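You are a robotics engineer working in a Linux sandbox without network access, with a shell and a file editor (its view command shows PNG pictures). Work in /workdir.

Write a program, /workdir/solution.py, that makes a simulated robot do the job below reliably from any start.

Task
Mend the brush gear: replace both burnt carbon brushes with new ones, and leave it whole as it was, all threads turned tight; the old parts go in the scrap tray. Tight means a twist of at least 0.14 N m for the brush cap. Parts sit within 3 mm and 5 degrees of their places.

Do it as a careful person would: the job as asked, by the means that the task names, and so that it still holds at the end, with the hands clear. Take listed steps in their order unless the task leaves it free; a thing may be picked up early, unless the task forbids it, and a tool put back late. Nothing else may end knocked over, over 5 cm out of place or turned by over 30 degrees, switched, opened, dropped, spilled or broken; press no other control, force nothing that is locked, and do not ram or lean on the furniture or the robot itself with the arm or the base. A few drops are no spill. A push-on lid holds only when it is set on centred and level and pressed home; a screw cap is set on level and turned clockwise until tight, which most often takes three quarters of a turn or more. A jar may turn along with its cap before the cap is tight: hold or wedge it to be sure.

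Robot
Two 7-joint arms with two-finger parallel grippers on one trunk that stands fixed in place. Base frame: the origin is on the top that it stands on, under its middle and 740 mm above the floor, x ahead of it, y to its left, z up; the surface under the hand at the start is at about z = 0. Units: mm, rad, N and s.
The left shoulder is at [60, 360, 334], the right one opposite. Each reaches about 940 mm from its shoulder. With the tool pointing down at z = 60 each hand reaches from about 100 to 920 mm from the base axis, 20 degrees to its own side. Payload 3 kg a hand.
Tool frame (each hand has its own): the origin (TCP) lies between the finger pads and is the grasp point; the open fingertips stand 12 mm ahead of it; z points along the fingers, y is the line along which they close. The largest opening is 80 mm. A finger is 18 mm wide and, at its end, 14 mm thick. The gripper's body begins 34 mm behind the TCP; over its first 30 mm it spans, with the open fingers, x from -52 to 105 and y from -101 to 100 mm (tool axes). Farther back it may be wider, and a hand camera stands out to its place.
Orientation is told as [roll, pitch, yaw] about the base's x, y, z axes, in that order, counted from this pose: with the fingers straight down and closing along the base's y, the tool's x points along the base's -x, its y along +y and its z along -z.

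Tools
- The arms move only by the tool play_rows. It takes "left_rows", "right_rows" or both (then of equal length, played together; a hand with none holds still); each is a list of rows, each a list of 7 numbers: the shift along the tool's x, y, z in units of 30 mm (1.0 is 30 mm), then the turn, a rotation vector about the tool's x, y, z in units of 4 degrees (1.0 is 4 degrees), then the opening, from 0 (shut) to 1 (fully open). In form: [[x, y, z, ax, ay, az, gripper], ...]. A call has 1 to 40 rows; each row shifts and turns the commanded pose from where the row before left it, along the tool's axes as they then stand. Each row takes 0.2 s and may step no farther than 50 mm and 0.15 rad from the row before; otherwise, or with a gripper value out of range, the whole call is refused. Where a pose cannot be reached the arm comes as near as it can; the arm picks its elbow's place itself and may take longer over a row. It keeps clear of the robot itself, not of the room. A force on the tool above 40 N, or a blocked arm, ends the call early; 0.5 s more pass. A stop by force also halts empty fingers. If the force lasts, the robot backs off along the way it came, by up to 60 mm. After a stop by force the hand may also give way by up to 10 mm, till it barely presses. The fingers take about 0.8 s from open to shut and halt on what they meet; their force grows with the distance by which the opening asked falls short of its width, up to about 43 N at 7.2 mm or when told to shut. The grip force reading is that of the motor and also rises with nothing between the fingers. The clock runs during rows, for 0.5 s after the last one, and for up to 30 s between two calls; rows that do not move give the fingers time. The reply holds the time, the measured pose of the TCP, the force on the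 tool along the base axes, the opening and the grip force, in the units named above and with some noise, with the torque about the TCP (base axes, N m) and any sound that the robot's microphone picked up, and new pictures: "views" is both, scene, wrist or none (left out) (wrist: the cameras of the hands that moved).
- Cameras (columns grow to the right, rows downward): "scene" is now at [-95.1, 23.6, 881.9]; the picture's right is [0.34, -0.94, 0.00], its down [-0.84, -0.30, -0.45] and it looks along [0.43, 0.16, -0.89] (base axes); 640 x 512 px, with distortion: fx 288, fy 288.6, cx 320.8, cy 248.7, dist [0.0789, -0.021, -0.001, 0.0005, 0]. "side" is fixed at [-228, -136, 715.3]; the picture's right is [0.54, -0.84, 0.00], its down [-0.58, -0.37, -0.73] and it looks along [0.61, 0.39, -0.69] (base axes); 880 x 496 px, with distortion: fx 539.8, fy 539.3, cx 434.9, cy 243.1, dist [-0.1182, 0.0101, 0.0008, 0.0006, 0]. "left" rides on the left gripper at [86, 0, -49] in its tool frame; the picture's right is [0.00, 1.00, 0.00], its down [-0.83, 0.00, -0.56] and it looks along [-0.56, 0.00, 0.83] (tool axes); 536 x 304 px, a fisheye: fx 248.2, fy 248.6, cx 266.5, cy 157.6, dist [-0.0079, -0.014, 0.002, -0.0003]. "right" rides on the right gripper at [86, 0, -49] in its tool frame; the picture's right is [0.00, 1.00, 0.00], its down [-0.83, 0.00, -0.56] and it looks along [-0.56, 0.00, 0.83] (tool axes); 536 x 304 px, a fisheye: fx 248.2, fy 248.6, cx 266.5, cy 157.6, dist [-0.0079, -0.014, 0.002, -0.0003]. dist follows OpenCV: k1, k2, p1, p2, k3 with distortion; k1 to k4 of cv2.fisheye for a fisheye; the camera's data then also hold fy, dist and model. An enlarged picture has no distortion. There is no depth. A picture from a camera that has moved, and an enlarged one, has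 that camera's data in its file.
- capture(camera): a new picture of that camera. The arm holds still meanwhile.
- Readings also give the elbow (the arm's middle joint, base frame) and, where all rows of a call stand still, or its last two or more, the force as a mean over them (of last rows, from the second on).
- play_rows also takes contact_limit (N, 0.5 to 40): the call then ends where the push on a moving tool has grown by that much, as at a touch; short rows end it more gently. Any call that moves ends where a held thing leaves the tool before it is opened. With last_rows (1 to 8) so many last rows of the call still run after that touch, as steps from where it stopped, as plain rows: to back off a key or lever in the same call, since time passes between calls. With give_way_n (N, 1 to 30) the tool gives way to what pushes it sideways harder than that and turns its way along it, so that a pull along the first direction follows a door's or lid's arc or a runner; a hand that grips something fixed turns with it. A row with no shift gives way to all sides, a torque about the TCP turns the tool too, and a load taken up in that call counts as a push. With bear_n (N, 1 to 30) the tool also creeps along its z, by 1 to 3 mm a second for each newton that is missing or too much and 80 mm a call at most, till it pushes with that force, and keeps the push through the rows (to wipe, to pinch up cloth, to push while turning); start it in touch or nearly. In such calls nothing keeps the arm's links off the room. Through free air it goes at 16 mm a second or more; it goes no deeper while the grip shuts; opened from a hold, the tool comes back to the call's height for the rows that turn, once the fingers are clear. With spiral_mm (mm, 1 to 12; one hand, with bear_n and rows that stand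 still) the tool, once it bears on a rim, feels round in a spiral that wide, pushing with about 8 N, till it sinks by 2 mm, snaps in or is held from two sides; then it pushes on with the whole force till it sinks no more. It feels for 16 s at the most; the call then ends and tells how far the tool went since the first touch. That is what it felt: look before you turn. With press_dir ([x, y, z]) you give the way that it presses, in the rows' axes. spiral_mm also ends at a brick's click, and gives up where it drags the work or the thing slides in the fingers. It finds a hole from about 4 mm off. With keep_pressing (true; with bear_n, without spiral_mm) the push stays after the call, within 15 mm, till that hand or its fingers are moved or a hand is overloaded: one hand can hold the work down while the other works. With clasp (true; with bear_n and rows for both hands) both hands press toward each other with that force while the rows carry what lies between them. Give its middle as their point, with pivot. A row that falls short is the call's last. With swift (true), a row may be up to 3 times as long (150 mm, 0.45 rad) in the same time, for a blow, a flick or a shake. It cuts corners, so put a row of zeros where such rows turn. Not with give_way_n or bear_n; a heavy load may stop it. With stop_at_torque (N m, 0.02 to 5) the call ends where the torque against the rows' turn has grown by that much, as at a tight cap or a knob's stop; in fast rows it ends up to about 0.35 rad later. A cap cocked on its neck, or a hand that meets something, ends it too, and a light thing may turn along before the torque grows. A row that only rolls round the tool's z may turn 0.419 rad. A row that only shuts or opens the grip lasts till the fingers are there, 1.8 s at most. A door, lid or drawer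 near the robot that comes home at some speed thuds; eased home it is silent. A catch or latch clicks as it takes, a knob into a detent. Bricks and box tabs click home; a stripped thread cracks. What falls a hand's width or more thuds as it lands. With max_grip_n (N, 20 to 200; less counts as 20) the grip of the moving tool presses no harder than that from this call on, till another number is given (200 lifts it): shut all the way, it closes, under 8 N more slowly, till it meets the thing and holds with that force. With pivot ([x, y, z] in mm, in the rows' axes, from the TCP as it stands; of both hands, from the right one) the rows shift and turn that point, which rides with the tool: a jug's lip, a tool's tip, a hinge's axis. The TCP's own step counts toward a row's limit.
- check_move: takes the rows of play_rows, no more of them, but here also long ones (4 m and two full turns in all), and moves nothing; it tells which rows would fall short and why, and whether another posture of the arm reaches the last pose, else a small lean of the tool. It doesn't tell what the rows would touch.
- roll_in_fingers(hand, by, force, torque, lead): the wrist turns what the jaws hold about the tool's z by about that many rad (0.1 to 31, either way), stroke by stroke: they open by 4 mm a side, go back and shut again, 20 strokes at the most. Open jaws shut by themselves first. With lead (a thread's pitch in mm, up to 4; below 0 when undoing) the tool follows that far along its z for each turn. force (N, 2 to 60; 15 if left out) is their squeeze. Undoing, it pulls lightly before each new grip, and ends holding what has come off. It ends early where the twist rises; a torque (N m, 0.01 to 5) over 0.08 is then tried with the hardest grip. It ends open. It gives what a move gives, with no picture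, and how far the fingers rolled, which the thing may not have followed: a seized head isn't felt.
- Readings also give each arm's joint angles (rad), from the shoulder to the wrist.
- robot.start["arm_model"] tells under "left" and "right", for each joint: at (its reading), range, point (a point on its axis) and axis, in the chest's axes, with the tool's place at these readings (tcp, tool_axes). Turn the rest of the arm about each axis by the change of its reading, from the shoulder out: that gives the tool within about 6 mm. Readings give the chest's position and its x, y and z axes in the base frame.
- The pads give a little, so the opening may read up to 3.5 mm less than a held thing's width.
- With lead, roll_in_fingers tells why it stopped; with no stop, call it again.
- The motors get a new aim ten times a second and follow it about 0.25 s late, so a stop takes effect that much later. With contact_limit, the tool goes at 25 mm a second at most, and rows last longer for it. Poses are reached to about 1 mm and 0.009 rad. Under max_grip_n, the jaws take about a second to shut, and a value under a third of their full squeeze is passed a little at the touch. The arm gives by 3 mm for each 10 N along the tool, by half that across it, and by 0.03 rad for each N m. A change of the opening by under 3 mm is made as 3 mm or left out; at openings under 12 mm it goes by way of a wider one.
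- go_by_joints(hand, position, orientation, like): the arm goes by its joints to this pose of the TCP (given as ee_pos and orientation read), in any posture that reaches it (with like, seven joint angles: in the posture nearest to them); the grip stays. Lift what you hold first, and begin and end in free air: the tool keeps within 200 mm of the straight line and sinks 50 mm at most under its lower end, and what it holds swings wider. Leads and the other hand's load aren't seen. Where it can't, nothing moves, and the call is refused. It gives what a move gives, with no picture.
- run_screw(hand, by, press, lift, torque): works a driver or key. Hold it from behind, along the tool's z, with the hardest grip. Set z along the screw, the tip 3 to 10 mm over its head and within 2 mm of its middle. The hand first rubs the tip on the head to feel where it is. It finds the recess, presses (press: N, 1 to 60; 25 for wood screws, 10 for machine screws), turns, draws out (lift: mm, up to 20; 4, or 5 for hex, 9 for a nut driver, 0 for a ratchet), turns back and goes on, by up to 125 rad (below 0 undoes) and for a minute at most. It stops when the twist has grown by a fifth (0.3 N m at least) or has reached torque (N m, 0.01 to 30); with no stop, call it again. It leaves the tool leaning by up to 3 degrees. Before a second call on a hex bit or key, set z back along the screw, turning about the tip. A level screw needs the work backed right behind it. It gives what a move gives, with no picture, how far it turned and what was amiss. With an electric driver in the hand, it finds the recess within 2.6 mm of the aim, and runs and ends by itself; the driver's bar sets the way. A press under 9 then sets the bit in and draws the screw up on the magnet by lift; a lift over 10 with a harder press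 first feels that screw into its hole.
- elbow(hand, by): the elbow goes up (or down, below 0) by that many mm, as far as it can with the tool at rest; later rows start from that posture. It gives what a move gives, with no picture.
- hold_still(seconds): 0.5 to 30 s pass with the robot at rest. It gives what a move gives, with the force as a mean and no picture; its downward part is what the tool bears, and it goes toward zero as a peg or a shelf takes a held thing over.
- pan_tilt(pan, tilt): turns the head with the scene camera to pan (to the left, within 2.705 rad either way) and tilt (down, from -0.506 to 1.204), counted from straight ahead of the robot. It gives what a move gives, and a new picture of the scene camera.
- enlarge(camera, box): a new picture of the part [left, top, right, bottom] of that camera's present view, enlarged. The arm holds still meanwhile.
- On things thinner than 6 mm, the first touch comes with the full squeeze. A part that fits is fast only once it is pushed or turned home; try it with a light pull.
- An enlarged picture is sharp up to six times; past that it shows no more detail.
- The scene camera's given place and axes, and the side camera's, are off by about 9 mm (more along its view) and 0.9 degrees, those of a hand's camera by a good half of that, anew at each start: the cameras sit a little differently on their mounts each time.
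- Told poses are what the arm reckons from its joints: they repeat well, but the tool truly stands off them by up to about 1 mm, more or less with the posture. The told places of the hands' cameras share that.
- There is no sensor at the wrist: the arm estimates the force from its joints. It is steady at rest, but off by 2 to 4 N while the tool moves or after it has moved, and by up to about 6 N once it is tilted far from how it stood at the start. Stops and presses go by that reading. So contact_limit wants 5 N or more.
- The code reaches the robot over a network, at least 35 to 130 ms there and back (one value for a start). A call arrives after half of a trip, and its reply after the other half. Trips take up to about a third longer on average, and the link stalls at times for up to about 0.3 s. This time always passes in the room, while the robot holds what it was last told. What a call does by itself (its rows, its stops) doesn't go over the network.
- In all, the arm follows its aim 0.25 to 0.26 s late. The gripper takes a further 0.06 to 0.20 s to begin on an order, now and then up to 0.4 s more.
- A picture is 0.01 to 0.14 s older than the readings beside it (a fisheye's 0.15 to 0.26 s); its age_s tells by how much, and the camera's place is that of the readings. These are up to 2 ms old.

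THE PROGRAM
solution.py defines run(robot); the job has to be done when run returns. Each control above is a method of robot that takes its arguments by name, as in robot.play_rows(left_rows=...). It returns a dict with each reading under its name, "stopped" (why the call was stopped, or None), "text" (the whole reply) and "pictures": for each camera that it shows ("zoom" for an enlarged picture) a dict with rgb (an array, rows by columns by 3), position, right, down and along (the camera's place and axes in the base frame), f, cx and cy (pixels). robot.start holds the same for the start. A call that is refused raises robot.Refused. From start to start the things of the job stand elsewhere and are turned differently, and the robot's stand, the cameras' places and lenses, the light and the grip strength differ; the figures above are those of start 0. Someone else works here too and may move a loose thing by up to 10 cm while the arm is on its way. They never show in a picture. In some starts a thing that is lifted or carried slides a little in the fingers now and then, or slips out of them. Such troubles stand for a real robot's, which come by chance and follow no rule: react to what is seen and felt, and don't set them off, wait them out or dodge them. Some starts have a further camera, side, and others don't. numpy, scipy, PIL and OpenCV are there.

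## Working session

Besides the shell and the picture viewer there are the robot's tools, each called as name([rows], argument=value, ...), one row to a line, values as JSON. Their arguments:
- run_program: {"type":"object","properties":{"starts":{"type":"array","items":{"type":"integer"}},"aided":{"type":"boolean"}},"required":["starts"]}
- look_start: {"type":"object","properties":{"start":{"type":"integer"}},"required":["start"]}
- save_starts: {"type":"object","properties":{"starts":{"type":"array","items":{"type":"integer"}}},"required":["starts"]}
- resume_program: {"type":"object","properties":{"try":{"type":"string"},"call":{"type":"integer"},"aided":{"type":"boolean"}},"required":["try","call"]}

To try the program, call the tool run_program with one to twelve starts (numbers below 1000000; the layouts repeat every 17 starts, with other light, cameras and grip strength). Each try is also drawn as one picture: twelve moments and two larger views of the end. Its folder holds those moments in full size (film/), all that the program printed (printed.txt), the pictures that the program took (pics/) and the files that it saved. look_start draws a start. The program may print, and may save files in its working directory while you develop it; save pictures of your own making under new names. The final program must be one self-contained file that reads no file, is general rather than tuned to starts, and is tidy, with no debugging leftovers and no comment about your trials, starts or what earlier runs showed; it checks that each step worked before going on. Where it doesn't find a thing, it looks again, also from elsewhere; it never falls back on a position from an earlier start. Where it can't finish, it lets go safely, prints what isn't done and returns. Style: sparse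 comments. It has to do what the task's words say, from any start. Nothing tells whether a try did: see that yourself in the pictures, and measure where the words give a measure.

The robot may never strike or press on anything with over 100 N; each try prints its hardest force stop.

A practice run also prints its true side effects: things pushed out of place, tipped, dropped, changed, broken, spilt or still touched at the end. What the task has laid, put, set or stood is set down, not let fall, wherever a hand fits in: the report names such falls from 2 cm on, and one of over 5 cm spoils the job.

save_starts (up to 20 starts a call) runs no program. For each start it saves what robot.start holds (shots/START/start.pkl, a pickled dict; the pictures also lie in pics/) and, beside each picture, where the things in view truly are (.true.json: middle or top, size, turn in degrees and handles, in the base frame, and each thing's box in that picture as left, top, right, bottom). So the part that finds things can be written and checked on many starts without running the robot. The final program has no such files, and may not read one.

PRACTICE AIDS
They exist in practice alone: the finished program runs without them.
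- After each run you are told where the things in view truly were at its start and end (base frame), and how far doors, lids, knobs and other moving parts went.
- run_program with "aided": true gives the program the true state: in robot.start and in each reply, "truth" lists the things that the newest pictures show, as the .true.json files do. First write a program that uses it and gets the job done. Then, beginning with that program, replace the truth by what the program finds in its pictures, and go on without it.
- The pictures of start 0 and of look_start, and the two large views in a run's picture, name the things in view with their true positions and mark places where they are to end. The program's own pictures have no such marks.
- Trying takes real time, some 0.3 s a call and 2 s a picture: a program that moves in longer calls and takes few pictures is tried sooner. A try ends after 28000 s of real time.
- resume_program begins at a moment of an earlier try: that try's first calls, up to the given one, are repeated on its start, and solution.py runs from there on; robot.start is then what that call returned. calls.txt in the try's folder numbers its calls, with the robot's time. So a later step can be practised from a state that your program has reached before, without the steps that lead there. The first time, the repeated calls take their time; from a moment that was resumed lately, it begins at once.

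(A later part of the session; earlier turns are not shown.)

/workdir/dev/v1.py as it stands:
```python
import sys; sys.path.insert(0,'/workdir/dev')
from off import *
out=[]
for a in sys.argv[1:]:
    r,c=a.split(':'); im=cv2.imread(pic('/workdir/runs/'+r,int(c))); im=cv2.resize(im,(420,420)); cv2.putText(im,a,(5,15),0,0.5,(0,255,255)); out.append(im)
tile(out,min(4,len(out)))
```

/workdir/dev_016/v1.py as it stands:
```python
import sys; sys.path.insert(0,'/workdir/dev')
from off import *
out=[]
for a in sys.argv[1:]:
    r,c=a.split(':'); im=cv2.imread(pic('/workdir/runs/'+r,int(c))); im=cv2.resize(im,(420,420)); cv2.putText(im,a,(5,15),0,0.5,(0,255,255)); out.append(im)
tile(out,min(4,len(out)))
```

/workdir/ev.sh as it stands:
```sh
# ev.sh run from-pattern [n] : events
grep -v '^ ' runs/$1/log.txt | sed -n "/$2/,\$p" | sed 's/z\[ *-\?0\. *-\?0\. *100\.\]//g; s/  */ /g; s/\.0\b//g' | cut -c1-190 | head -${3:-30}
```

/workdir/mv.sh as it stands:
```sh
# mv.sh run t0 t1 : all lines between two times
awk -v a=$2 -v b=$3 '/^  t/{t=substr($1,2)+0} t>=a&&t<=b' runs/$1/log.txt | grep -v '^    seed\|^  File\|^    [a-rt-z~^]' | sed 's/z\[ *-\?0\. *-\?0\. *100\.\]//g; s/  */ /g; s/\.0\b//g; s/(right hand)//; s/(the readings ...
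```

```bash
cd /workdir; bash mv.sh 022_start14 293 420 170 | grep -v 'p0 w46\|p-0 w46' | head -60; tail -5 runs/022_start14/log.txt | cut -c1-200
```

```text
 t293.7 n3 p[448.1 130.2 59.3] y210.5 p-0.1 w55.4 f[-0.3 -0.2 0.4] e[ 222. -164. 539.] 
STEP unscrewing cap 2 293.7 call 173
 t301.6 n36 p[264.6 39.2 147.4] y-27.1 p0 w55.4 f[-0.1 1. 1.1] e[ 98. -271. 646.] 
SITS 176 brush cap [-0.6 0.1 -0. ] 0.76 0.50 [263.5 39. 94. ] TRUE [265, 39, 94] yaw-135 tilt0
 t303 n1 p[263.4 39.3 130.5] y-27.1 p0 w55.4 f[-0.9 0.8 2.7] e[ 97. -255. 641.] 
 t305 n7 p[263. 39. 99.7] y-27.1 p0 w55.4 f[-0.4 0.2 1.4] e[ 94. -224. 629.] {'cl': 12}
 t306.4 n2 p[263.3 39.9 99.7] y-27.1 p0 w37.1 f[0.9 2. 1.7] e[ 94. -224. 629.] {'max_grip_n': 200}
 t309.4 n12 p[265.6 40.4 101.2] y242.9 p-0 w37.1 f[ 8.8 7.4 -0.6] e[ 138. -246. 630.] 
 t316.1 n2 p[263.3 39.9 101.2] y-27.1 p0 w37.1 f[0.4 3.7 0.3] e[ 103. -229. 630.] {'max_grip_n': 200}
 t319.1 n12 p[265.7 40.5 102.7] y242.9 p-0 w37.1 f[6.2 6.7 1.5] e[ 139. -248. 630.] 
 t325.3 n2 p[264. 39.6 102.3] y-27.1 p0 w37.1 f[1.4 2.1 1.4] e[ 105. -231. 631.] {'max_grip_n': 200}
 t328.3 n12 p[265.4 39.9 104. ] y242.9 p-0 w37.1 f[7.3 5.6 0. ] e[ 139. -249. 631.] 
 t334.7 n2 p[264. 39.6 104. ] y-27.1 p0 w37.1 f[2.5 2. 1.5] e[ 107. -234. 632.] {'max_grip_n': 200}
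 t337.7 n12 p[265.1 39.9 105.7] y242.9 p-0 w37.1 f[4.5 2.9 3.2] e[ 139. -252. 632.] 
 t339.5 n6 p[262.6 38.7 111.3] y242.9 p-0 w37.1 f[-0.6 1.3 -0.8] e[ 134. -256. 635.] {'cl': 12}
 t342.2 n5 p[262.6 38.8 136.4] y242.9 p-0 w37.1 f[-0.2 0.7 -0.3] e[ 117. -271. 643.] 
 t347.3 n22 p[ 286.6 -103.8 47.4] y122.9 p0 w37.1 f[-2.3 0.9 2.3] e[ 170. -273. 629.] 
 t348.8 n4 p[ 286.8 -104.7 31.8] y122.9 p0 w37.1 f[-0.4 0.5 2.1] e[ 184. -258. 619.] {'cl': 8}
 t351.5 n17 p[ 286.8 -104.9 19.6] y122.9 p0 w37.1 f[-0.3 0.2 1.7] e[ 191. -245. 610.] {'cl': 6} stopped in row 11 : the force on the tool changed by as much as was asked
 t352.5 n1 p[ 286.8 -104.9 19.6] y122.9 p0 w55 f[-0.4 0.4 1.3] e[ 191. -245. 610.] 
 t353.5 n2 p[ 286.9 -105.8 59.3] y122.9 p0 w55 f[-0.9 1.9 -0.1] e[ 158. -284. 636.] 
STEP scrapping burnt brush 1 353.5 call 201
 t356.7 n12 p[313.4 89.1 150.7] y135.1 p0 w37.4 f[-0.5 -0.8 0.7] e[ 165. -256. 625.] 
SITS 204 burnt brush [-0. -0.8 -0. ] 0.63 0.48 [313.5 87.6 81. ] TRUE [315, 88, 81] yaw-135 tilt0
 t358 n1 p[313.8 87.2 131.4] y135.1 p0 w37.4 f[-2. -0.1 1.9] e[ 176. -250. 618.] 
 t359.8 n6 p[314.4 88.3 105.7] y135.1 p0 w37.4 f[ 1. -1.1 9.6] e[ 193. -238. 606.] {'cl': 12}
 t361.1 n1 p[314.4 88.3 105.8] y135.1 p0 w37.1 f[2.6 1. 9. ] e[ 193. -238. 607.] 
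 t362.2 n3 p[314.4 88.3 105.9] y135.1 p-0.4 w37.1 f[-0.5 0.2 2.5] e[ 193. -239. 606.] stopped in row 3 : the force on the tool passed its limit at 43 N 
NOTE LOST the fingers cannot get round a burnt brush
 t363.5 n1 p[314.4 88.2 106.1] y135.1 p-0.4 w80 f[-1.4 -0.2 1.4] e[ 193. -239. 607.] 
LOST burnt brush [313.5 87.6 81. ] yaw45.1 TRUE [315, 88, 81] yaw-135 tilt0 
 t367.8 n18 p[289.5 44.3 249.7] y60.5 p0 w80 f[-0.8 1.5 0.6] e[ 50. -309. 656.] 
 t371.9 n16 p[332.7 41.5 249.7] y160.5 p0 w80 f[-1.1 0.9 1.5] e[ 82. -304. 655.] 
 t378.1 n26 p[263.9 81.4 249.7] y-19.5 p-0 w80 f[0. 0. 2.3] e[ 66. -297. 654.] 
NOTE on seat 0.0002703236747910623 0
 t389.5 n5 p[288.4 63.6 230.5] y-34.9 p-0 w80 f[-0.2 0.2 1.5] e[ 78. -295. 654.] 
 t397.8 n37 p[288.6 63.8 230.1] y230.1 p-0 w80 f[-0.3 -0.1 0.9] e[ 83. -297. 654.] 
 t401.2 n12 p[388.8 289.6 289.4] y215.1 p0 w80 f[-1. 0.1 0.2] e[ 215. -155. 536.] 
 t405.9 n19 p[274.5 262. 290.1] y105.1 p0 w80 f[0.6 0.2 1.3] e[ 144. -187. 598.] 
 t409.7 n14 p[287.8 63.9 339.9] y45.1 p-0 w80 f[-1.7 0.3 0.6] e[ 57. -339. 660.] 
 t413.7 n15 p[458.4 -50.7 339.7] y135.1 p0 w80 f[-1.3 0.9 0.7] e[ 95. -340. 658.] 
NOTE on seat 0.0002667167554279547 0
    raise Trouble(f"a {thing.kind.name} cannot be found")
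<run_path>.Trouble: a burnt brush cannot be found

  t462.8 n1 p[529.6 287.4 162.9] y54.8 p-17.5 w80.0 f[0.9 1.5 1.7] tz-0.03 e[ 256. -143.  480.] 
  t464.4 n5 p[529.3 287.3 258.9] y54.8 p-17.5 w80.0 f[ 0.   1.4 -0.5] tz-0.07 e[ 242. -158.  514.] 
```

View /workdir/runs/022_start14/film.png

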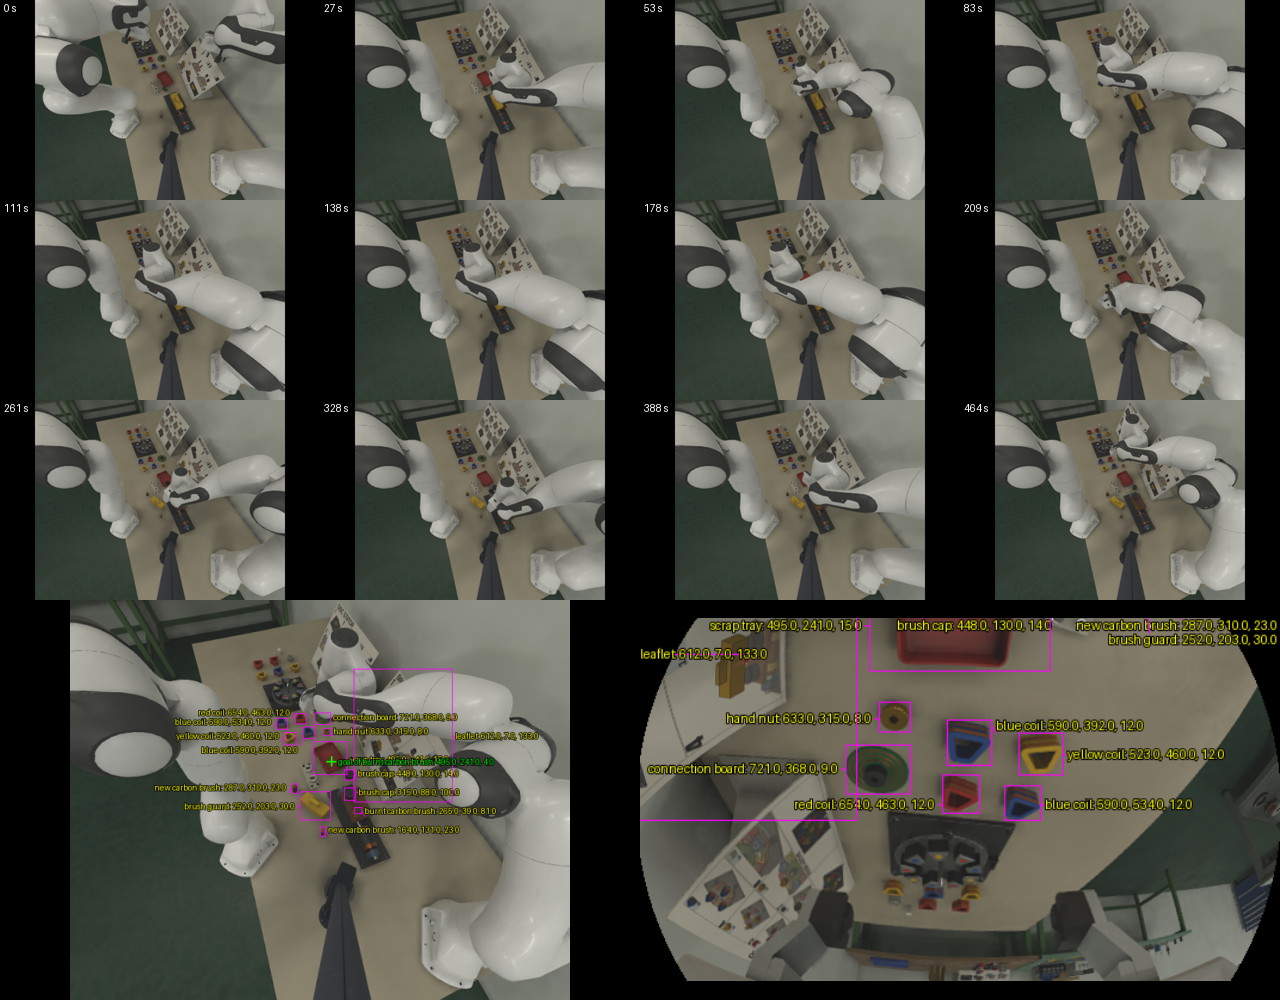

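```bash
cd /workdir; python dev/v1.py 022_start14:176 022_start14:204; sed -n '195,208p' runs/022_start14/calls.txt | cut -c1-300; ls runs/022_start14/ runs/022_start14/film
```

```text
195 342.2 s play_rows
196 342.3 s check_move
197 347.3 s play_rows
198 348.8 s play_rows
199 351.5 s play_rows
200 352.5 s play_rows
201 353.5 s play_rows
202 353.7 s check_move
203 356.7 s play_rows
204 356.8 s enlarge
205 358.0 s play_rows
206 359.8 s play_rows
207 361.1 s play_rows
208 362.2 s play_rows
runs/022_start14/:
calls.txt
film
film.png
keep.pkl
log.txt
pics
printed.txt
solution.py

runs/022_start14/film:
00_0s.png
01_27s.png
02_53s.png
03_83s.png
04_111s.png
05_138s.png
06_178s.png
07_209s.png
08_261s.png
09_328s.png
10_388s.png
11_464s.png
```

View /workdir/tmp/m.png

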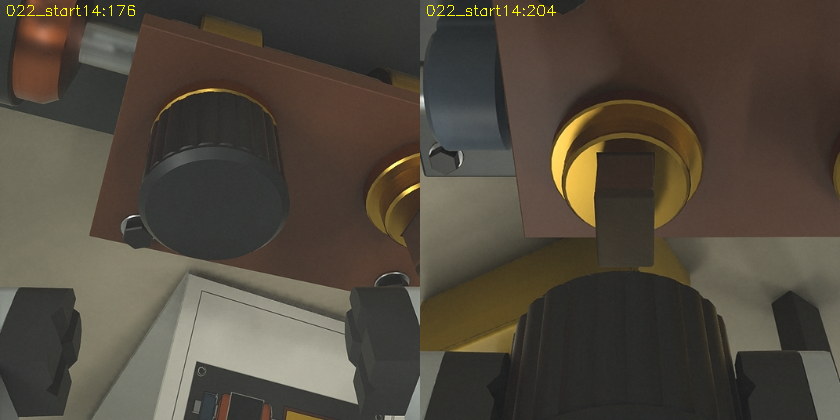

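```bash
cd /workdir; cat > solution.py <<'EOF'
import numpy as np
def show(r, tag):
    caps = [(t['centre'], t['tilt']) for t in r.get('truth', []) if t['name'] == 'brush cap']
    print(tag, r['time'], r['right_ee_pos'], r['right_width'], r['right_gripper_force'], r['right_force'], caps, [l for l in r['text'].split('\n') if 'heard' in l])
def run(robot):
    show(robot.start, 'start')
    show(robot.capture(camera='right'), 'pic')
    show(robot.hold_still(seconds=3), 'still')
    show(robot.capture(camera='right'), 'pic')
    show(robot.play_rows(right_rows=[[0,0,0,0,0,0,1.0]]*3, views='wrist'), 'open')
EOF
```

```text
(no output)
```

resume_program(try="022_start14", call=201, aided=true)

```text
start 14: the program crashed; ended at 354 s after 1 calls; force stops 0; side effects: br cap1 is still touched; picture: runs/023_start14/film.png
truly, at the start (base frame, mm): new carbon brush middle [399.0, 200.0, 6.0], turned -172.0 degrees; new carbon brush middle [164.0, 131.0, 23.0], turned 95.0 degrees; brush guard middle [290.0, 64.0, 104.0], turned -135.0 degrees; scrap top [495.0, 240.0, 4.0], turned -128.0 degrees; leaflet middle [612.0, 7.0, 133.0], turned -143.0 degrees; yellow coil middle [523.0, 460.0, 12.0], turned -116.0 degrees; blue coil middle [590.0, 392.0, 12.0], turned -139.0 degrees; blue coil middle [590.0, 534.0, 12.0], turned -150.0 degrees; red coil middle [654.0, 463.0, 12.0], turned -155.0 degrees; scrap tray middle [495.0, 240.0, 15.0], turned -128.0 degrees; hand nut middle [633.0, 315.0, 8.0], turned -135.0 degrees
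truly, at the end (base frame, mm): new carbon brush middle [287.0, 310.0, 23.0], turned -123.0 degrees; new carbon brush middle [164.0, 131.0, 23.0], turned 95.0 degrees; brush cap middle [448.0, 130.0, 14.0], turned -164.0 degrees; brush cap middle [279.0, -109.0, 55.0], turned 106.0 degrees; brush guard middle [252.0, 203.0, 30.0], turned -105.0 degrees; burnt carbon brush middle [315.0, 88.0, 81.0], turned -135.0 degrees; burnt carbon brush middle [265.0, 39.0, 81.0], turned -135.0 degrees; scrap top [495.0, 241.0, 4.0], turned -128.0 degrees; leaflet middle [612.0, 7.0, 133.0], turned -143.0 degrees; scrap tray middle [495.0, 241.0, 15.0], turned -128.0 degrees
start 353.5 [286.9, -105.7, 59.3] 55.0 0.0 [-0.9, 1.9, -0.1] [] []
Traceback (most recent call last):
  File "solution.py", line 7, in run
    show(robot.capture(camera='right'), 'pic')
    ~~~~^^^^^^^^^^^^^^^^^^^^^^^^^^^^^^^^^^^^^^
  File "solution.py", line 4, in show
    print(tag, r['time'], r['right_ee_pos'], r['right_width'], r['right_gripper_force'], r['right_force'], caps, [l for l in r['text'].split('\n') if 'heard' in l])
               ~^^^^^^^^
KeyError: 'time'
```

```bash
cd /workdir; cat > solution.py <<'EOF'
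import numpy as np
def show(r, tag):
    caps = [(t['centre'], t['tilt']) for t in r.get('truth', []) if t['name'] == 'brush cap' and t['centre'][1] < 0]
    print(tag, r.get('time'), r.get('right_ee_pos'), r.get('right_width'), r.get('right_gripper_force'), r.get('right_force'), caps, [l for l in r['text'].split('\n') if 'heard' in l or 'stopped' in l])
def run(robot):
    z = lambda: show(robot.enlarge(camera='right', box=[116, 4, 416, 304]), 'pic')
    z()
    show(robot.hold_still(seconds=3), 'still')
    z()
    show(robot.play_rows(right_rows=[[0,0,0,0,0,0,1.0]]*3), 'open')
    z()
    show(robot.play_rows(right_rows=[[0,0,0.1,0,0,0,1.0]]*16, contact_limit=10), 'down')
    z()
    show(robot.play_rows(right_rows=[[0,0,-0.5,0,0,0,1.0]]*2), 'up')
    z()
EOF
```

```text
(no output)
```

resume_program(try="022_start14", call=201, aided=true)

```text
start 14: the program ran to its end; ended at 364 s after 9 calls; force stops 0; side effects: br cap1 is still touched; picture: runs/024_start14/film.png
truly, at the start (base frame, mm): new carbon brush middle [399.0, 200.0, 6.0], turned -172.0 degrees; new carbon brush middle [164.0, 131.0, 23.0], turned 95.0 degrees; brush guard middle [290.0, 64.0, 104.0], turned -135.0 degrees; scrap top [495.0, 240.0, 4.0], turned -128.0 degrees; leaflet middle [612.0, 7.0, 133.0], turned -143.0 degrees; yellow coil middle [523.0, 460.0, 12.0], turned -116.0 degrees; blue coil middle [590.0, 392.0, 12.0], turned -139.0 degrees; blue coil middle [590.0, 534.0, 12.0], turned -150.0 degrees; red coil middle [654.0, 463.0, 12.0], turned -155.0 degrees; scrap tray middle [495.0, 240.0, 15.0], turned -128.0 degrees; hand nut middle [633.0, 315.0, 8.0], turned -135.0 degrees
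truly, at the end (base frame, mm): new carbon brush middle [287.0, 310.0, 23.0], turned -123.0 degrees; new carbon brush middle [164.0, 131.0, 23.0], turned 95.0 degrees; brush cap middle [448.0, 130.0, 14.0], turned -164.0 degrees; brush cap middle [269.0, -116.0, 45.0], turned 106.0 degrees; brush guard middle [252.0, 203.0, 30.0], turned -105.0 degrees; burnt carbon brush middle [315.0, 88.0, 81.0], turned -135.0 degrees; burnt carbon brush middle [265.0, 39.0, 81.0], turned -135.0 degrees; scrap top [495.0, 241.0, 4.0], turned -128.0 degrees; leaflet middle [612.0, 7.0, 133.0], turned -143.0 degrees; scrap tray middle [495.0, 241.0, 15.0], turned -128.0 degrees
pic None None None None None [([279.0, -109.0, 55.0], 5)] []
still 357.3 [286.6, -105.3, 59.4] 55.0 0.0 [-0.6, 2.0, 0.1] [([279.0, -109.0, 55.0], 5)] []
pic None None None None None [([279.0, -109.0, 55.0], 5)] []
open 358.9 [286.6, -105.3, 59.4] 80.0 0.1 [-0.6, 2.1, 0.2] [([269.0, -116.0, 55.0], 5)] []
pic None None None None None [([269.0, -116.0, 55.0], 5)] []
down 362.7 [286.4, -104.9, 19.5] 80.0 0.1 [-1.4, 0.2, 1.8] [([269.0, -116.0, 16.0], 5)] ["stopped in row 15 (right hand): the force on the tool changed by as much as was asked; the commanded pose now lies on the row's line, as far along as the tool got"]
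pic None None None None None [([269.0, -116.0, 16.0], 5)] []
up 363.8 [286.5, -105.2, 48.8] 80.0 0.1 [-0.7, 0.8, 0.2] [([269.0, -116.0, 45.0], 4)] []
pic None None None None None [([269.0, -116.0, 45.0], 4)] []
```

```bash
cd /workdir; ls runs/024_start14/pics; python - <<'EOF'
import cv2,glob,numpy as np
fs=sorted(glob.glob('/workdir/runs/024_start14/pics/*zoom.png'))
cv2.imwrite('/workdir/tmp/m.png',np.hstack([cv2.resize(cv2.imread(f),(600,600)) for f in (fs[0],fs[2])]))
EOF
```

```text
238_zoom.json
238_zoom.png
240_zoom.json
240_zoom.png
242_zoom.json
242_zoom.png
244_zoom.json
244_zoom.png
246_zoom.json
246_zoom.png
```

View /workdir/tmp/m.png

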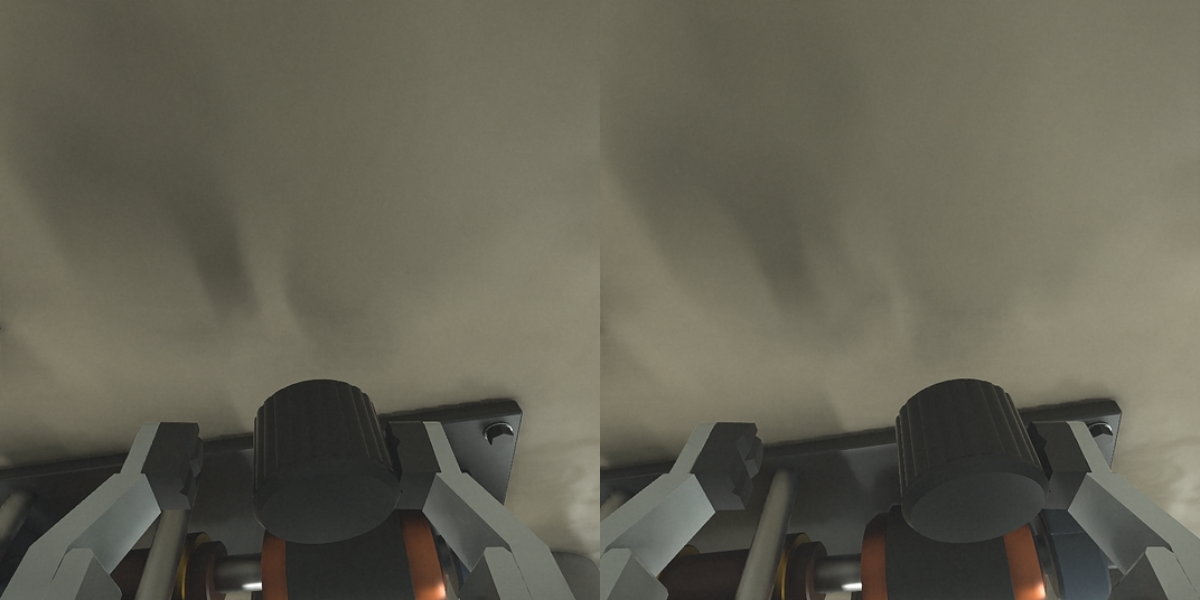

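```bash
cd /workdir; cat > solution.py <<'EOF'
import numpy as np
def show(r, tag):
    caps = [(t['centre'], t['tilt']) for t in r.get('truth', []) if t['name'] == 'brush cap' and t['centre'][1] < 0]
    print(tag, r.get('time'), r.get('right_ee_pos'), r.get('right_width'), r.get('right_gripper_force'), r.get('right_force'), caps, [l[:90] for l in r['text'].split('\n') if 'heard' in l or 'stopped' in l])
def run(robot):
    z = lambda: show(robot.enlarge(camera='right', box=[116, 4, 416, 304]), 'pic')
    P = lambda tag, rows, **k: show(robot.play_rows(right_rows=rows, **k), tag)
    P('shut', [[0,0,0,0,0,0,0]]*2)
    z()
    P('down', [[0,0,0.1,0,0,0,0]]*16, contact_limit=6)
    P('open', [[0,0,0,0,0,0,0.7]])
    z()
    P('press', [[0,0,0.05,0,0,0,0.7]]*4, contact_limit=25)
    z()
    P('up', [[0,0,-0.3,0,0,0,0.7]]*2)
    z()
EOF
```

```text
(no output)
```

resume_program(try="022_start14", call=201, aided=true)

```text
start 14: the program ran to its end; ended at 363 s after 9 calls; force stops 0; side effects: br cap1 is still touched; picture: runs/025_start14/film.png
truly, at the start (base frame, mm): new carbon brush middle [399.0, 200.0, 6.0], turned -172.0 degrees; new carbon brush middle [164.0, 131.0, 23.0], turned 95.0 degrees; brush guard middle [290.0, 64.0, 104.0], turned -135.0 degrees; scrap top [495.0, 240.0, 4.0], turned -128.0 degrees; leaflet middle [612.0, 7.0, 133.0], turned -143.0 degrees; yellow coil middle [523.0, 460.0, 12.0], turned -116.0 degrees; blue coil middle [590.0, 392.0, 12.0], turned -139.0 degrees; blue coil middle [590.0, 534.0, 12.0], turned -150.0 degrees; red coil middle [654.0, 463.0, 12.0], turned -155.0 degrees; scrap tray middle [495.0, 240.0, 15.0], turned -128.0 degrees; hand nut middle [633.0, 315.0, 8.0], turned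 -135.0 degrees
truly, at the end (base frame, mm): new carbon brush middle [287.0, 310.0, 23.0], turned -123.0 degrees; new carbon brush middle [164.0, 131.0, 23.0], turned 95.0 degrees; brush cap middle [448.0, 130.0, 14.0], turned -164.0 degrees; brush cap middle [279.0, -109.0, 27.0], turned 105.0 degrees; brush guard middle [252.0, 203.0, 30.0], turned -105.0 degrees; burnt carbon brush middle [315.0, 88.0, 81.0], turned -135.0 degrees; burnt carbon brush middle [265.0, 39.0, 81.0], turned -135.0 degrees; scrap top [495.0, 241.0, 4.0], turned -128.0 degrees; leaflet middle [612.0, 7.0, 133.0], turned -143.0 degrees; scrap tray middle [495.0, 241.0, 15.0], turned -128.0 degrees
shut 355.2 [286.4, -104.9, 59.7] 37.4 32.6 [-1.0, 0.8, 0.3] [([286.0, -104.0, 54.0], 2)] []
pic None None None None None [([286.0, -104.0, 54.0], 2)] []
down 359.1 [286.7, -104.6, 19.7] 37.4 32.8 [-1.1, 1.1, 2.3] [([286.0, -104.0, 15.0], 2)] ['stopped in row 15 (right hand): the force on the tool changed by as much as was asked; the']
open 360.3 [286.7, -104.7, 19.7] 56.3 0.0 [-0.7, 1.2, 1.4] [([279.0, -109.0, 16.0], 5)] []
pic None None None None None [([279.0, -109.0, 16.0], 5)] []
press 361.9 [287.1, -104.1, 19.2] 56.6 1.0 [-1.3, -0.9, 22.4] [([279.0, -108.0, 15.0], 4)] []
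pic None None None None None [([279.0, -108.0, 15.0], 4)] []
up 363.0 [287.1, -105.2, 31.9] 56.3 0.1 [-0.5, -0.1, -0.3] [([279.0, -109.0, 27.0], 4)] []
pic None None None None None [([279.0, -109.0, 27.0], 4)] []
```

```bash
cd /workdir; bash ev.sh 022_start8 'STEP unscrewing cap 1' 14; grep -n "STEP" runs/022_start8/log.txt | head -12
```

```text
STEP unscrewing cap 1 65.9 call 42
SITS 45 brush cap [ 0.2 0.4 -0. ] 0.77 0.51 [314.3 89.2 94. ] TRUE [315, 88, 94] yaw-135 tilt0
STEP unscrewing cap 2 119.2 call 70
SITS 73 brush cap [ 0. 0.5 -0. ] 0.62 0.45 [264.8 39.7 94. ] TRUE [265, 39, 94] yaw-135 tilt0
NOTE LOST the fingers cannot get round a brush cap
LOST brush cap [264.8 39.7 94. ] yaw45.1 TRUE [265, 39, 94] yaw-135 tilt0 
NOTE on seat 0.6057196111019035 0
FOUND brush cap [264.8 39.7 94. ] yaw45.1 TRUE [265, 39, 94] yaw-135 tilt0 
SITS 91 brush cap [-0.3 0.1 -0.1] 0.82 0.56 [264.5 39.8 93.9] TRUE [265, 39, 94] yaw-135 tilt0
STEP scrapping burnt brush 1 200.6 call 117
SITS 121 burnt brush [ 0.6 -0.2 -0. ] 0.69 0.55 [314.7 88.6 81. ] TRUE [315, 88, 81] yaw-135 tilt0
GLANCE 129 scrap tray [502.1 215. 0. ] yaw89.1 -> [504.4 215.4 0. ] yaw91.7 0.64 TRUE [503, 215, 15] yaw-91 tilt0
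GLANCE 138 burnt brush [505.2 189.4 27. ] yaw45.1 -> [505.8 189.1 27. ] yaw44.3 0.59 TRUE [505, 190, 27] yaw-135 tilt0
STEP scrapping burnt brush 2 226.2 call 138
1:STEP finding the parts 0.0 call 0
19:STEP standing the new brushes up 37.1 call 28
20:STEP taking off the guard 37.1 call 28
32:STEP unscrewing cap 1 65.9 call 42
58:STEP unscrewing cap 2 119.2 call 70
100:STEP scrapping burnt brush 1 200.6 call 117
118:STEP scrapping burnt brush 2 226.2 call 138
135:STEP fitting new brush 1 250.9 call 158
154:STEP fitting new brush 2 280.0 call 176
171:STEP screwing on cap 1 301.2 call 192
```

```bash
cd /workdir; bash mv.sh 022_start8 102 136 170; python dev/v1.py 022_start8:73
```

```text
 t105.1 n12 p[315. 89.4 105.6] y240.5 p-0 w37 f[ 3.1 -1.2 2.1] e[ 211. -249. 601.] 
 t106.9 n6 p[314. 90.2 112.2] y240.5 p-0 w37 f[ 0.5 1.4 -2.4] e[ 207. -251. 604.] {'cl': 12}
 t109.2 n4 p[313.8 89.6 135.4] y240.5 p-0 w37 f[ 1. 2.1 -2.4] e[ 193. -260. 615.] 
 t112.5 n13 p[304.8 328.9 48.7] y240.5 p0.2 w37 f[ 0.4 3.2 -0.7] e[ 235. -103. 434.] 
 t114 n5 p[303.9 328.6 32.1] y240.5 p0.2 w37 f[0.2 3.4 1.3] e[ 236. -100. 424.] {'cl': 8}
 t117.2 n17 p[304.2 329.4 19.6] y240.5 p0.2 w37 f[2.6 2.6 0. ] e[236. -97. 416.] {'cl': 6} stopped in row 13 : the force on the tool changed by as much as was asked
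 t118.2 n1 p[304.2 329.4 19.6] y240.5 p0.2 w55 f[ 2.7 2.9 -0.6] e[236. -97. 416.] 
 t119.2 n2 p[303.3 328. 59. ] y240.5 p0.2 w55 f[ 0.5 2.4 -1.1] e[ 235. -106. 441.] 
STEP unscrewing cap 2 119.2 call 70
 t127.9 n40 p[265.4 39.6 148.7] y-27.2 p-0 w58 f[ 1.3 4. -1.8] e[ 105. -275. 646.] 
SITS 73 brush cap [ 0. 0.5 -0. ] 0.62 0.45 [264.8 39.7 94. ] TRUE [265, 39, 94] yaw-135 tilt0
 t129.1 n1 p[264.8 39.7 129.2] y-27.2 p-0 w58 f[ 0.7 2. -0.4] e[ 113. -261. 641.] 
 t130.9 n6 p[267.5 45.3 116.1] y-27.2 p-0 w56.2 f[3. 6.8 0. ] e[ 121. -249. 635.] {'cl': 12} stopped in row 6 : the force on the tool changed by as much as was asked
 t131.7 n1 p[267.4 45.2 116.2] y-27.2 p-0 w56.2 f[ 2.8 6.9 -0.2] e[ 121. -249. 635.] 
 t132.7 n2 p[266.2 43.1 154.7] y-27.2 p-0 w56 f[ 0.7 0.7 -2.5] e[ 103. -278. 647.] 
NOTE LOST the fingers cannot get round a brush cap
 t133.9 n1 p[266.3 43.2 155.7] y-27.2 p-0 w80 f[ 0.9 1.9 -4.9] e[ 103. -278. 647.] 
LOST brush cap [264.8 39.7 94. ] yaw45.1 TRUE [265, 39, 94] yaw-135 tilt0 
```

View /workdir/tmp/m.png

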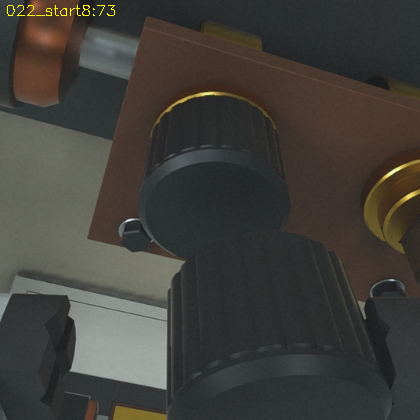

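```bash
cd /workdir; sed -n '/def unscrew/,/def take_off/p' runs/019_start15/solution.py; sed -n '186,194p' runs/022_start14/calls.txt; cat > solution.py <<'EOF'
import numpy as np
def show(r, tag):
    caps = [(t['centre'], t['tilt']) for t in r.get('truth', []) if t['name'] == 'brush cap' and t['centre'][0] < 400]
    print(tag, r.get('time'), r.get('right_ee_pos'), r.get('right_width'), r.get('right_gripper_force'), r.get('right_force'), caps, [l[:90] for l in r['text'].split('\n') if 'heard' in l or 'stopped' in l])
def run(robot):
    z = lambda: show(robot.enlarge(camera='right', box=[116, 4, 416, 304]), 'pic')
    P = lambda tag, rows, **k: show(robot.play_rows(right_rows=rows, **k), tag)
    show(robot.start, 'start')
    show(robot.enlarge(camera='right', box=[206, 184, 326, 304]), 'pic')
    P('open', [[0,0,0,0,0,0,0.7]])
    z()
EOF
```

```text
    def unscrew(self):
        arm = self.arm
        for stroke in range(12):
            arm.roll(-STROKE, CAP_LEAD)
            if stroke >= 3:
                at = arm.here
                if not arm.go(shifted(at, 7 * UP), step=1.2, contact_limit=12) and arm.at.p[2] > at[2] + 5:
                    return
                arm.go(at)
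            arm.open(46)
            arm.roll(STROKE)
            arm.shut(CAP.widths[0])
        self.let_go(arm.width)
        raise Trouble("a cap does not come off")

    def take_off(self, thing):
186 324.1 s play_rows
187 325.3 s play_rows
188 328.3 s play_rows
189 329.9 s play_rows
190 332.9 s play_rows
191 334.7 s play_rows
192 337.7 s play_rows
193 339.5 s play_rows
194 340.5 s check_move
```

resume_program(try="022_start14", call=193, aided=true)

```text
start 14: the program ran to its end; ended at 341 s after 3 calls; force stops 0; side effects: none; picture: runs/026_start14/film.png
truly, at the start (base frame, mm): new carbon brush middle [399.0, 200.0, 6.0], turned -172.0 degrees; new carbon brush middle [164.0, 131.0, 23.0], turned 95.0 degrees; brush guard middle [290.0, 64.0, 104.0], turned -135.0 degrees; scrap top [495.0, 240.0, 4.0], turned -128.0 degrees; leaflet middle [612.0, 7.0, 133.0], turned -143.0 degrees; yellow coil middle [523.0, 460.0, 12.0], turned -116.0 degrees; blue coil middle [590.0, 392.0, 12.0], turned -139.0 degrees; blue coil middle [590.0, 534.0, 12.0], turned -150.0 degrees; red coil middle [654.0, 463.0, 12.0], turned -155.0 degrees; scrap tray middle [495.0, 240.0, 15.0], turned -128.0 degrees; hand nut middle [633.0, 315.0, 8.0], turned -135.0 degrees
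truly, at the end (base frame, mm): new carbon brush middle [287.0, 310.0, 23.0], turned -123.0 degrees; new carbon brush middle [164.0, 131.0, 23.0], turned 95.0 degrees; brush cap middle [448.0, 130.0, 14.0], turned -164.0 degrees; brush cap middle [270.0, 35.0, 108.0], turned -135.0 degrees; brush guard middle [252.0, 203.0, 30.0], turned -105.0 degrees; burnt carbon brush middle [315.0, 88.0, 81.0], turned -135.0 degrees; burnt carbon brush middle [265.0, 39.0, 81.0], turned -135.0 degrees; scrap top [495.0, 241.0, 4.0], turned -128.0 degrees; scrap tray middle [495.0, 241.0, 15.0], turned -128.0 degrees; leaflet middle [612.0, 7.0, 133.0], turned -143.0 degrees
start 339.5 [262.7, 38.7, 111.3] 37.1 32.6 [-0.6, 1.3, -0.8] [] []
pic None None None None None [([263.0, 38.0, 106.0], 1)] []
open 340.7 [262.5, 39.4, 111.5] 55.7 0.0 [-2.6, 2.2, -1.7] [([270.0, 35.0, 108.0], 7)] []
pic None None None None None [([270.0, 35.0, 108.0], 7)] []
```

resume_program(try="022_start14", call=191, aided=true)

```text
start 14: the program ran to its end; ended at 336 s after 3 calls; force stops 0; side effects: none; picture: runs/027_start14/film.png
truly, at the start (base frame, mm): new carbon brush middle [399.0, 200.0, 6.0], turned -172.0 degrees; new carbon brush middle [164.0, 131.0, 23.0], turned 95.0 degrees; brush guard middle [290.0, 64.0, 104.0], turned -135.0 degrees; scrap top [495.0, 240.0, 4.0], turned -128.0 degrees; leaflet middle [612.0, 7.0, 133.0], turned -143.0 degrees; yellow coil middle [523.0, 460.0, 12.0], turned -116.0 degrees; blue coil middle [590.0, 392.0, 12.0], turned -139.0 degrees; blue coil middle [590.0, 534.0, 12.0], turned -150.0 degrees; red coil middle [654.0, 463.0, 12.0], turned -155.0 degrees; scrap tray middle [495.0, 240.0, 15.0], turned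 -128.0 degrees; hand nut middle [633.0, 315.0, 8.0], turned -135.0 degrees
truly, at the end (base frame, mm): new carbon brush middle [287.0, 310.0, 23.0], turned -123.0 degrees; new carbon brush middle [164.0, 131.0, 23.0], turned 95.0 degrees; brush cap middle [448.0, 130.0, 14.0], turned -164.0 degrees; brush cap middle [265.0, 39.0, 99.0], turned -44.0 degrees; brush guard middle [252.0, 203.0, 30.0], turned -105.0 degrees; burnt carbon brush middle [315.0, 88.0, 81.0], turned -135.0 degrees; scrap top [495.0, 241.0, 4.0], turned -128.0 degrees; scrap tray middle [495.0, 241.0, 15.0], turned -128.0 degrees; leaflet middle [612.0, 7.0, 133.0], turned -143.0 degrees
start 334.7 [263.7, 39.6, 104.1] 37.1 32.4 [2.5, 2.0, 1.5] [] []
pic None None None None None [([265.0, 39.0, 99.0], 0)] []
open 335.8 [263.1, 39.2, 103.2] 56.0 0.1 [-0.6, -0.3, 1.0] [([265.0, 39.0, 99.0], 0)] []
pic None None None None None [([265.0, 39.0, 99.0], 0)] []
```

resume_program(try="022_start14", call=192, aided=true)

```text
start 14: the program ran to its end; ended at 339 s after 3 calls; force stops 0; side effects: none; picture: runs/028_start14/film.png
truly, at the start (base frame, mm): new carbon brush middle [399.0, 200.0, 6.0], turned -172.0 degrees; new carbon brush middle [164.0, 131.0, 23.0], turned 95.0 degrees; brush guard middle [290.0, 64.0, 104.0], turned -135.0 degrees; scrap top [495.0, 240.0, 4.0], turned -128.0 degrees; leaflet middle [612.0, 7.0, 133.0], turned -143.0 degrees; yellow coil middle [523.0, 460.0, 12.0], turned -116.0 degrees; blue coil middle [590.0, 392.0, 12.0], turned -139.0 degrees; blue coil middle [590.0, 534.0, 12.0], turned -150.0 degrees; red coil middle [654.0, 463.0, 12.0], turned -155.0 degrees; scrap tray middle [495.0, 240.0, 15.0], turned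 -128.0 degrees; hand nut middle [633.0, 315.0, 8.0], turned -135.0 degrees
truly, at the end (base frame, mm): new carbon brush middle [287.0, 310.0, 23.0], turned -123.0 degrees; new carbon brush middle [164.0, 131.0, 23.0], turned 95.0 degrees; brush cap middle [448.0, 130.0, 14.0], turned -164.0 degrees; brush cap middle [266.0, 39.0, 100.0], turned -128.0 degrees; brush guard middle [252.0, 203.0, 30.0], turned -105.0 degrees; burnt carbon brush middle [315.0, 88.0, 81.0], turned -135.0 degrees; scrap top [495.0, 241.0, 4.0], turned -128.0 degrees; scrap tray middle [495.0, 241.0, 15.0], turned -128.0 degrees; leaflet middle [612.0, 7.0, 133.0], turned -143.0 degrees
start 337.7 [265.0, 39.8, 105.6] 37.1 32.5 [4.5, 2.9, 3.2] [([265.0, 39.0, 100.0], 1)] []
pic None None None None None [([265.0, 39.0, 100.0], 1)] []
open 339.3 [265.0, 39.8, 105.6] 56.0 0.0 [-1.2, 0.1, 1.1] [([266.0, 39.0, 100.0], 0)] []
pic None None None None None [([266.0, 39.0, 100.0], 0)] []
```

```bash
cd /workdir; cat > solution.py <<'EOF'
import numpy as np
def cap(r):
    return [t for t in r['truth'] if t['name'] == 'brush cap' and t['centre'][0] > 400][0]
def run(robot):
    robot.enlarge(camera='right', box=[116, 4, 416, 304])
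    P = lambda rows, **k: robot.play_rows(right_rows=rows, **k)
    out = []
    for i in range(50):
        r = P([[0,0,0,0,0,0.5,0.6], [0,0,0,0,0,0,0], [0,0,0,0,0,0,0]], max_grip_n=200)
        a = cap(r); w = r['right_width']
        r = P([[0,0,0,0,0,0,0.6]])
        b = cap(r)
        out.append((round((np.degrees(r['right_orientation'][2]) - a['yaw']) % 360), w, round(float(np.linalg.norm(np.subtract(a['centre'], b['centre']))))))
    print(out)
EOF
```

```text
(no output)
```

resume_program(try="022_start14", call=172, aided=true)

```text
start 14: the program ran to its end; ended at 440 s after 101 calls; force stops 1, the hardest at 43 N; side effects: br cap0 is still touched; picture: runs/029_start14/film.png
truly, at the start (base frame, mm): new carbon brush middle [399.0, 200.0, 6.0], turned -172.0 degrees; new carbon brush middle [164.0, 131.0, 23.0], turned 95.0 degrees; brush guard middle [290.0, 64.0, 104.0], turned -135.0 degrees; scrap top [495.0, 240.0, 4.0], turned -128.0 degrees; leaflet middle [612.0, 7.0, 133.0], turned -143.0 degrees; yellow coil middle [523.0, 460.0, 12.0], turned -116.0 degrees; blue coil middle [590.0, 392.0, 12.0], turned -139.0 degrees; blue coil middle [590.0, 534.0, 12.0], turned -150.0 degrees; red coil middle [654.0, 463.0, 12.0], turned -155.0 degrees; scrap tray middle [495.0, 240.0, 15.0], turned -128.0 degrees; hand nut middle [633.0, 315.0, 8.0], turned -135.0 degrees
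truly, at the end (base frame, mm): new carbon brush middle [287.0, 310.0, 23.0], turned -123.0 degrees; new carbon brush middle [164.0, 131.0, 23.0], turned 95.0 degrees; brush cap middle [465.0, 122.0, 17.0], turned 110.0 degrees; brush cap middle [265.0, 39.0, 94.0], turned -135.0 degrees; brush guard middle [252.0, 203.0, 30.0], turned -105.0 degrees; burnt carbon brush middle [315.0, 88.0, 81.0], turned -135.0 degrees; scrap top [495.0, 241.0, 4.0], turned -128.0 degrees; scrap tray middle [495.0, 241.0, 15.0], turned -128.0 degrees; leaflet middle [612.0, 7.0, 133.0], turned -143.0 degrees; hand nut middle [633.0, 315.0, 8.0], turned -135.0 degrees; blue coil middle [590.0, 392.0, 12.0], turned -139.0 degrees; yellow coil middle [523.0, 460.0, 12.0], turned -116.0 degrees; connection board middle [721.0, 368.0, 9.0], turned -135.0 degrees; red coil middle [654.0, 463.0, 12.0], turned -155.0 degrees; blue coil middle [590.0, 534.0, 12.0], turned -150.0 degrees
[(12, 37.1, 5), (11, 37.1, 0), (8, 37.1, 5), (6, 37.4, 5), (7, 37.4, 4), (7, 37.1, 5), (7, 37.4, 5), (6, 37.4, 6), (6, 37.4, 6), (6, 37.4, 5), (6, 37.4, 5), (7, 37.4, 5), (6, 37.4, 5), (6, 37.4, 5), (7, 37.1, 3), (5, 37.4, 6), (6, 37.4, 6), (5, 37.4, 5), (6, 37.4, 5), (6, 37.4, 5), (7, 37.4, 5), (7, 37.4, 5), (7, 37.4, 4), (6, 37.4, 5), (7, 37.4, 5), (7, 37.4, 5), (7, 37.4, 5), (7, 37.4, 6), (7, 37.4, 6), (7, 37.4, 5), (8, 37.4, 4), (6, 37.4, 5), (6, 37.4, 5), (4, 37.4, 5), (3, 37.4, 5), (4, 37.4, 6), (5, 37.4, 6), (4, 37.4, 4), (5, 37.4, 5), (5, 37.4, 4), (5, 37.4, 6), (5, 37.4, 6), (5, 37.4, 5), (6, 37.4, 5), (6, 37.4, 5), (6, 37.4, 5), (6, 37.4, 5), (6, 37.4, 5), (6, 37.4, 6), (6, 37.4, 5)]
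```

```bash
cd /workdir; cat > solution.py <<'EOF'
import numpy as np
def cap(r):
    return [t for t in r['truth'] if t['name'] == 'brush cap' and t['centre'][0] > 400][0]
def run(robot):
    robot.enlarge(camera='right', box=[116, 4, 416, 304])
    P = lambda rows, **k: robot.play_rows(right_rows=rows, **k)
    for force in (20, 28, 200):
        out = []
        for i in range(40):
            r = P([[0,0,0,0,0,0.25,0.6], [0,0,0,0,0,0,0], [0,0,0,0,0,0,0]], max_grip_n=force)
            a = cap(r); w = r['right_width']; f = r['right_gripper_force']
            r = P([[0,0,0,0,0,0,0.6]])
            b = cap(r)
            d = round(float(np.linalg.norm(np.subtract(a['centre'], b['centre']))))
            out.append(f"{round((np.degrees(r['right_orientation'][2]) - a['yaw']) % 360)}:{d}")
            if d > 3: break
        print(force, f, w, *out)
        if d > 3: break
EOF
```

```text
(no output)
```

resume_program(try="022_start14", call=172, aided=true)

```text
start 14: the program ran to its end; ended at 296 s after 3 calls; force stops 0; side effects: none; picture: runs/030_start14/film.png
truly, at the start (base frame, mm): new carbon brush middle [399.0, 200.0, 6.0], turned -172.0 degrees; new carbon brush middle [164.0, 131.0, 23.0], turned 95.0 degrees; brush guard middle [290.0, 64.0, 104.0], turned -135.0 degrees; scrap top [495.0, 240.0, 4.0], turned -128.0 degrees; leaflet middle [612.0, 7.0, 133.0], turned -143.0 degrees; yellow coil middle [523.0, 460.0, 12.0], turned -116.0 degrees; blue coil middle [590.0, 392.0, 12.0], turned -139.0 degrees; blue coil middle [590.0, 534.0, 12.0], turned -150.0 degrees; red coil middle [654.0, 463.0, 12.0], turned -155.0 degrees; scrap tray middle [495.0, 240.0, 15.0], turned -128.0 degrees; hand nut middle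 [633.0, 315.0, 8.0], turned -135.0 degrees
truly, at the end (base frame, mm): new carbon brush middle [287.0, 310.0, 23.0], turned -123.0 degrees; new carbon brush middle [164.0, 131.0, 23.0], turned 95.0 degrees; brush cap middle [445.0, 134.0, 14.0], turned -164.0 degrees; brush cap middle [265.0, 39.0, 94.0], turned -135.0 degrees; brush guard middle [252.0, 203.0, 30.0], turned -105.0 degrees; burnt carbon brush middle [315.0, 88.0, 81.0], turned -135.0 degrees; scrap top [495.0, 241.0, 4.0], turned -128.0 degrees; scrap tray middle [495.0, 241.0, 15.0], turned -128.0 degrees; leaflet middle [612.0, 7.0, 133.0], turned -143.0 degrees; hand nut middle [633.0, 315.0, 8.0], turned -135.0 degrees; blue coil middle [590.0, 392.0, 12.0], turned -139.0 degrees; yellow coil middle [523.0, 460.0, 12.0], turned -116.0 degrees; connection board middle [721.0, 368.0, 9.0], turned -135.0 degrees; red coil middle [654.0, 463.0, 12.0], turned -155.0 degrees; blue coil middle [590.0, 534.0, 12.0], turned -150.0 degrees
20 18.6 37.4 13:4
```

```bash
cd /workdir; cat > solution.py <<'EOF'
import numpy as np
def show(r, tag):
    caps = [(t['centre'], t['tilt'], t['yaw']) for t in r.get('truth', []) if t['name'] == 'brush cap' and t['centre'][1] < 0]
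    print(tag, r.get('time'), r.get('right_ee_pos'), r.get('right_width'), r.get('right_gripper_force'), r.get('right_force'), caps, [l[:90] for l in r['text'].split('\n') if 'heard' in l or 'stopped' in l])
def run(robot):
    robot.enlarge(camera='right', box=[116, 4, 416, 304])
    P = lambda tag, rows, **k: show(robot.play_rows(right_rows=rows, **k), tag)
    P('down', [[0,0,0.1,0,0,0,0.69]]*16, contact_limit=6)
    P('shut', [[0,0,0,0,0,0,0]]*2)
    P('bear', [[0,0,0,0,0,0,0]]*8, bear_n=25)
    P('press', [[0,0,0.05,0,0,0,0]]*4)
    P('open', [[0,0,0,0,0,0,0.7]]*3)
    P('up', [[0,0,-0.3,0,0,0,0.7]]*2)
EOF
```

```text
(no output)
```

resume_program(try="022_start14", call=201, aided=true)

```text
start 14: the program ran to its end; ended at 366 s after 7 calls; force stops 1, the hardest at 44 N; side effects: none; picture: runs/031_start14/film.png
truly, at the start (base frame, mm): new carbon brush middle [399.0, 200.0, 6.0], turned -172.0 degrees; new carbon brush middle [164.0, 131.0, 23.0], turned 95.0 degrees; brush guard middle [290.0, 64.0, 104.0], turned -135.0 degrees; scrap top [495.0, 240.0, 4.0], turned -128.0 degrees; leaflet middle [612.0, 7.0, 133.0], turned -143.0 degrees; yellow coil middle [523.0, 460.0, 12.0], turned -116.0 degrees; blue coil middle [590.0, 392.0, 12.0], turned -139.0 degrees; blue coil middle [590.0, 534.0, 12.0], turned -150.0 degrees; red coil middle [654.0, 463.0, 12.0], turned -155.0 degrees; scrap tray middle [495.0, 240.0, 15.0], turned -128.0 degrees; hand nut middle [633.0, 315.0, 8.0], turned -135.0 degrees
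truly, at the end (base frame, mm): new carbon brush middle [287.0, 310.0, 23.0], turned -123.0 degrees; new carbon brush middle [164.0, 131.0, 23.0], turned 95.0 degrees; brush cap middle [448.0, 130.0, 14.0], turned -164.0 degrees; brush cap middle [284.0, -106.0, 14.0], turned 105.0 degrees; brush guard middle [252.0, 203.0, 30.0], turned -105.0 degrees; burnt carbon brush middle [315.0, 88.0, 81.0], turned -135.0 degrees; burnt carbon brush middle [265.0, 39.0, 81.0], turned -135.0 degrees; scrap top [495.0, 241.0, 4.0], turned -128.0 degrees; leaflet middle [612.0, 7.0, 133.0], turned -143.0 degrees; scrap tray middle [495.0, 241.0, 15.0], turned -128.0 degrees
down 357.3 [286.4, -104.5, 19.5] 55.0 0.1 [-1.1, -0.2, 1.6] [([279.0, -109.0, 15.0], 5, 106.0)] ['stopped in row 15 (right hand): the force on the tool changed by as much as was asked; the']
shut 359.2 [286.4, -104.8, 20.2] 37.1 32.4 [-0.8, 0.1, 3.9] [([286.0, -104.0, 14.0], 0, 105.0)] []
bear 361.5 [286.5, -104.7, 20.1] 37.1 33.4 [-4.2, -3.7, 23.9] [([286.0, -104.0, 14.0], 0, 105.0)] []
press 363.6 [286.4, -104.6, 19.8] 37.1 33.2 [-1.5, 0.6, 1.6] [([286.0, -104.0, 14.0], 0, 105.0)] ['stopped in row 4 (right hand): the force on the tool passed its limit at 44 N (the reading']
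open 365.0 [286.2, -104.5, 19.7] 56.0 0.0 [-0.4, 1.7, 1.9] [([284.0, -106.0, 14.0], 0, 105.0)] []
up 366.0 [286.5, -104.5, 37.6] 56.0 0.0 [-0.3, 0.6, -0.4] [([284.0, -106.0, 14.0], 0, 105.0)] []
```

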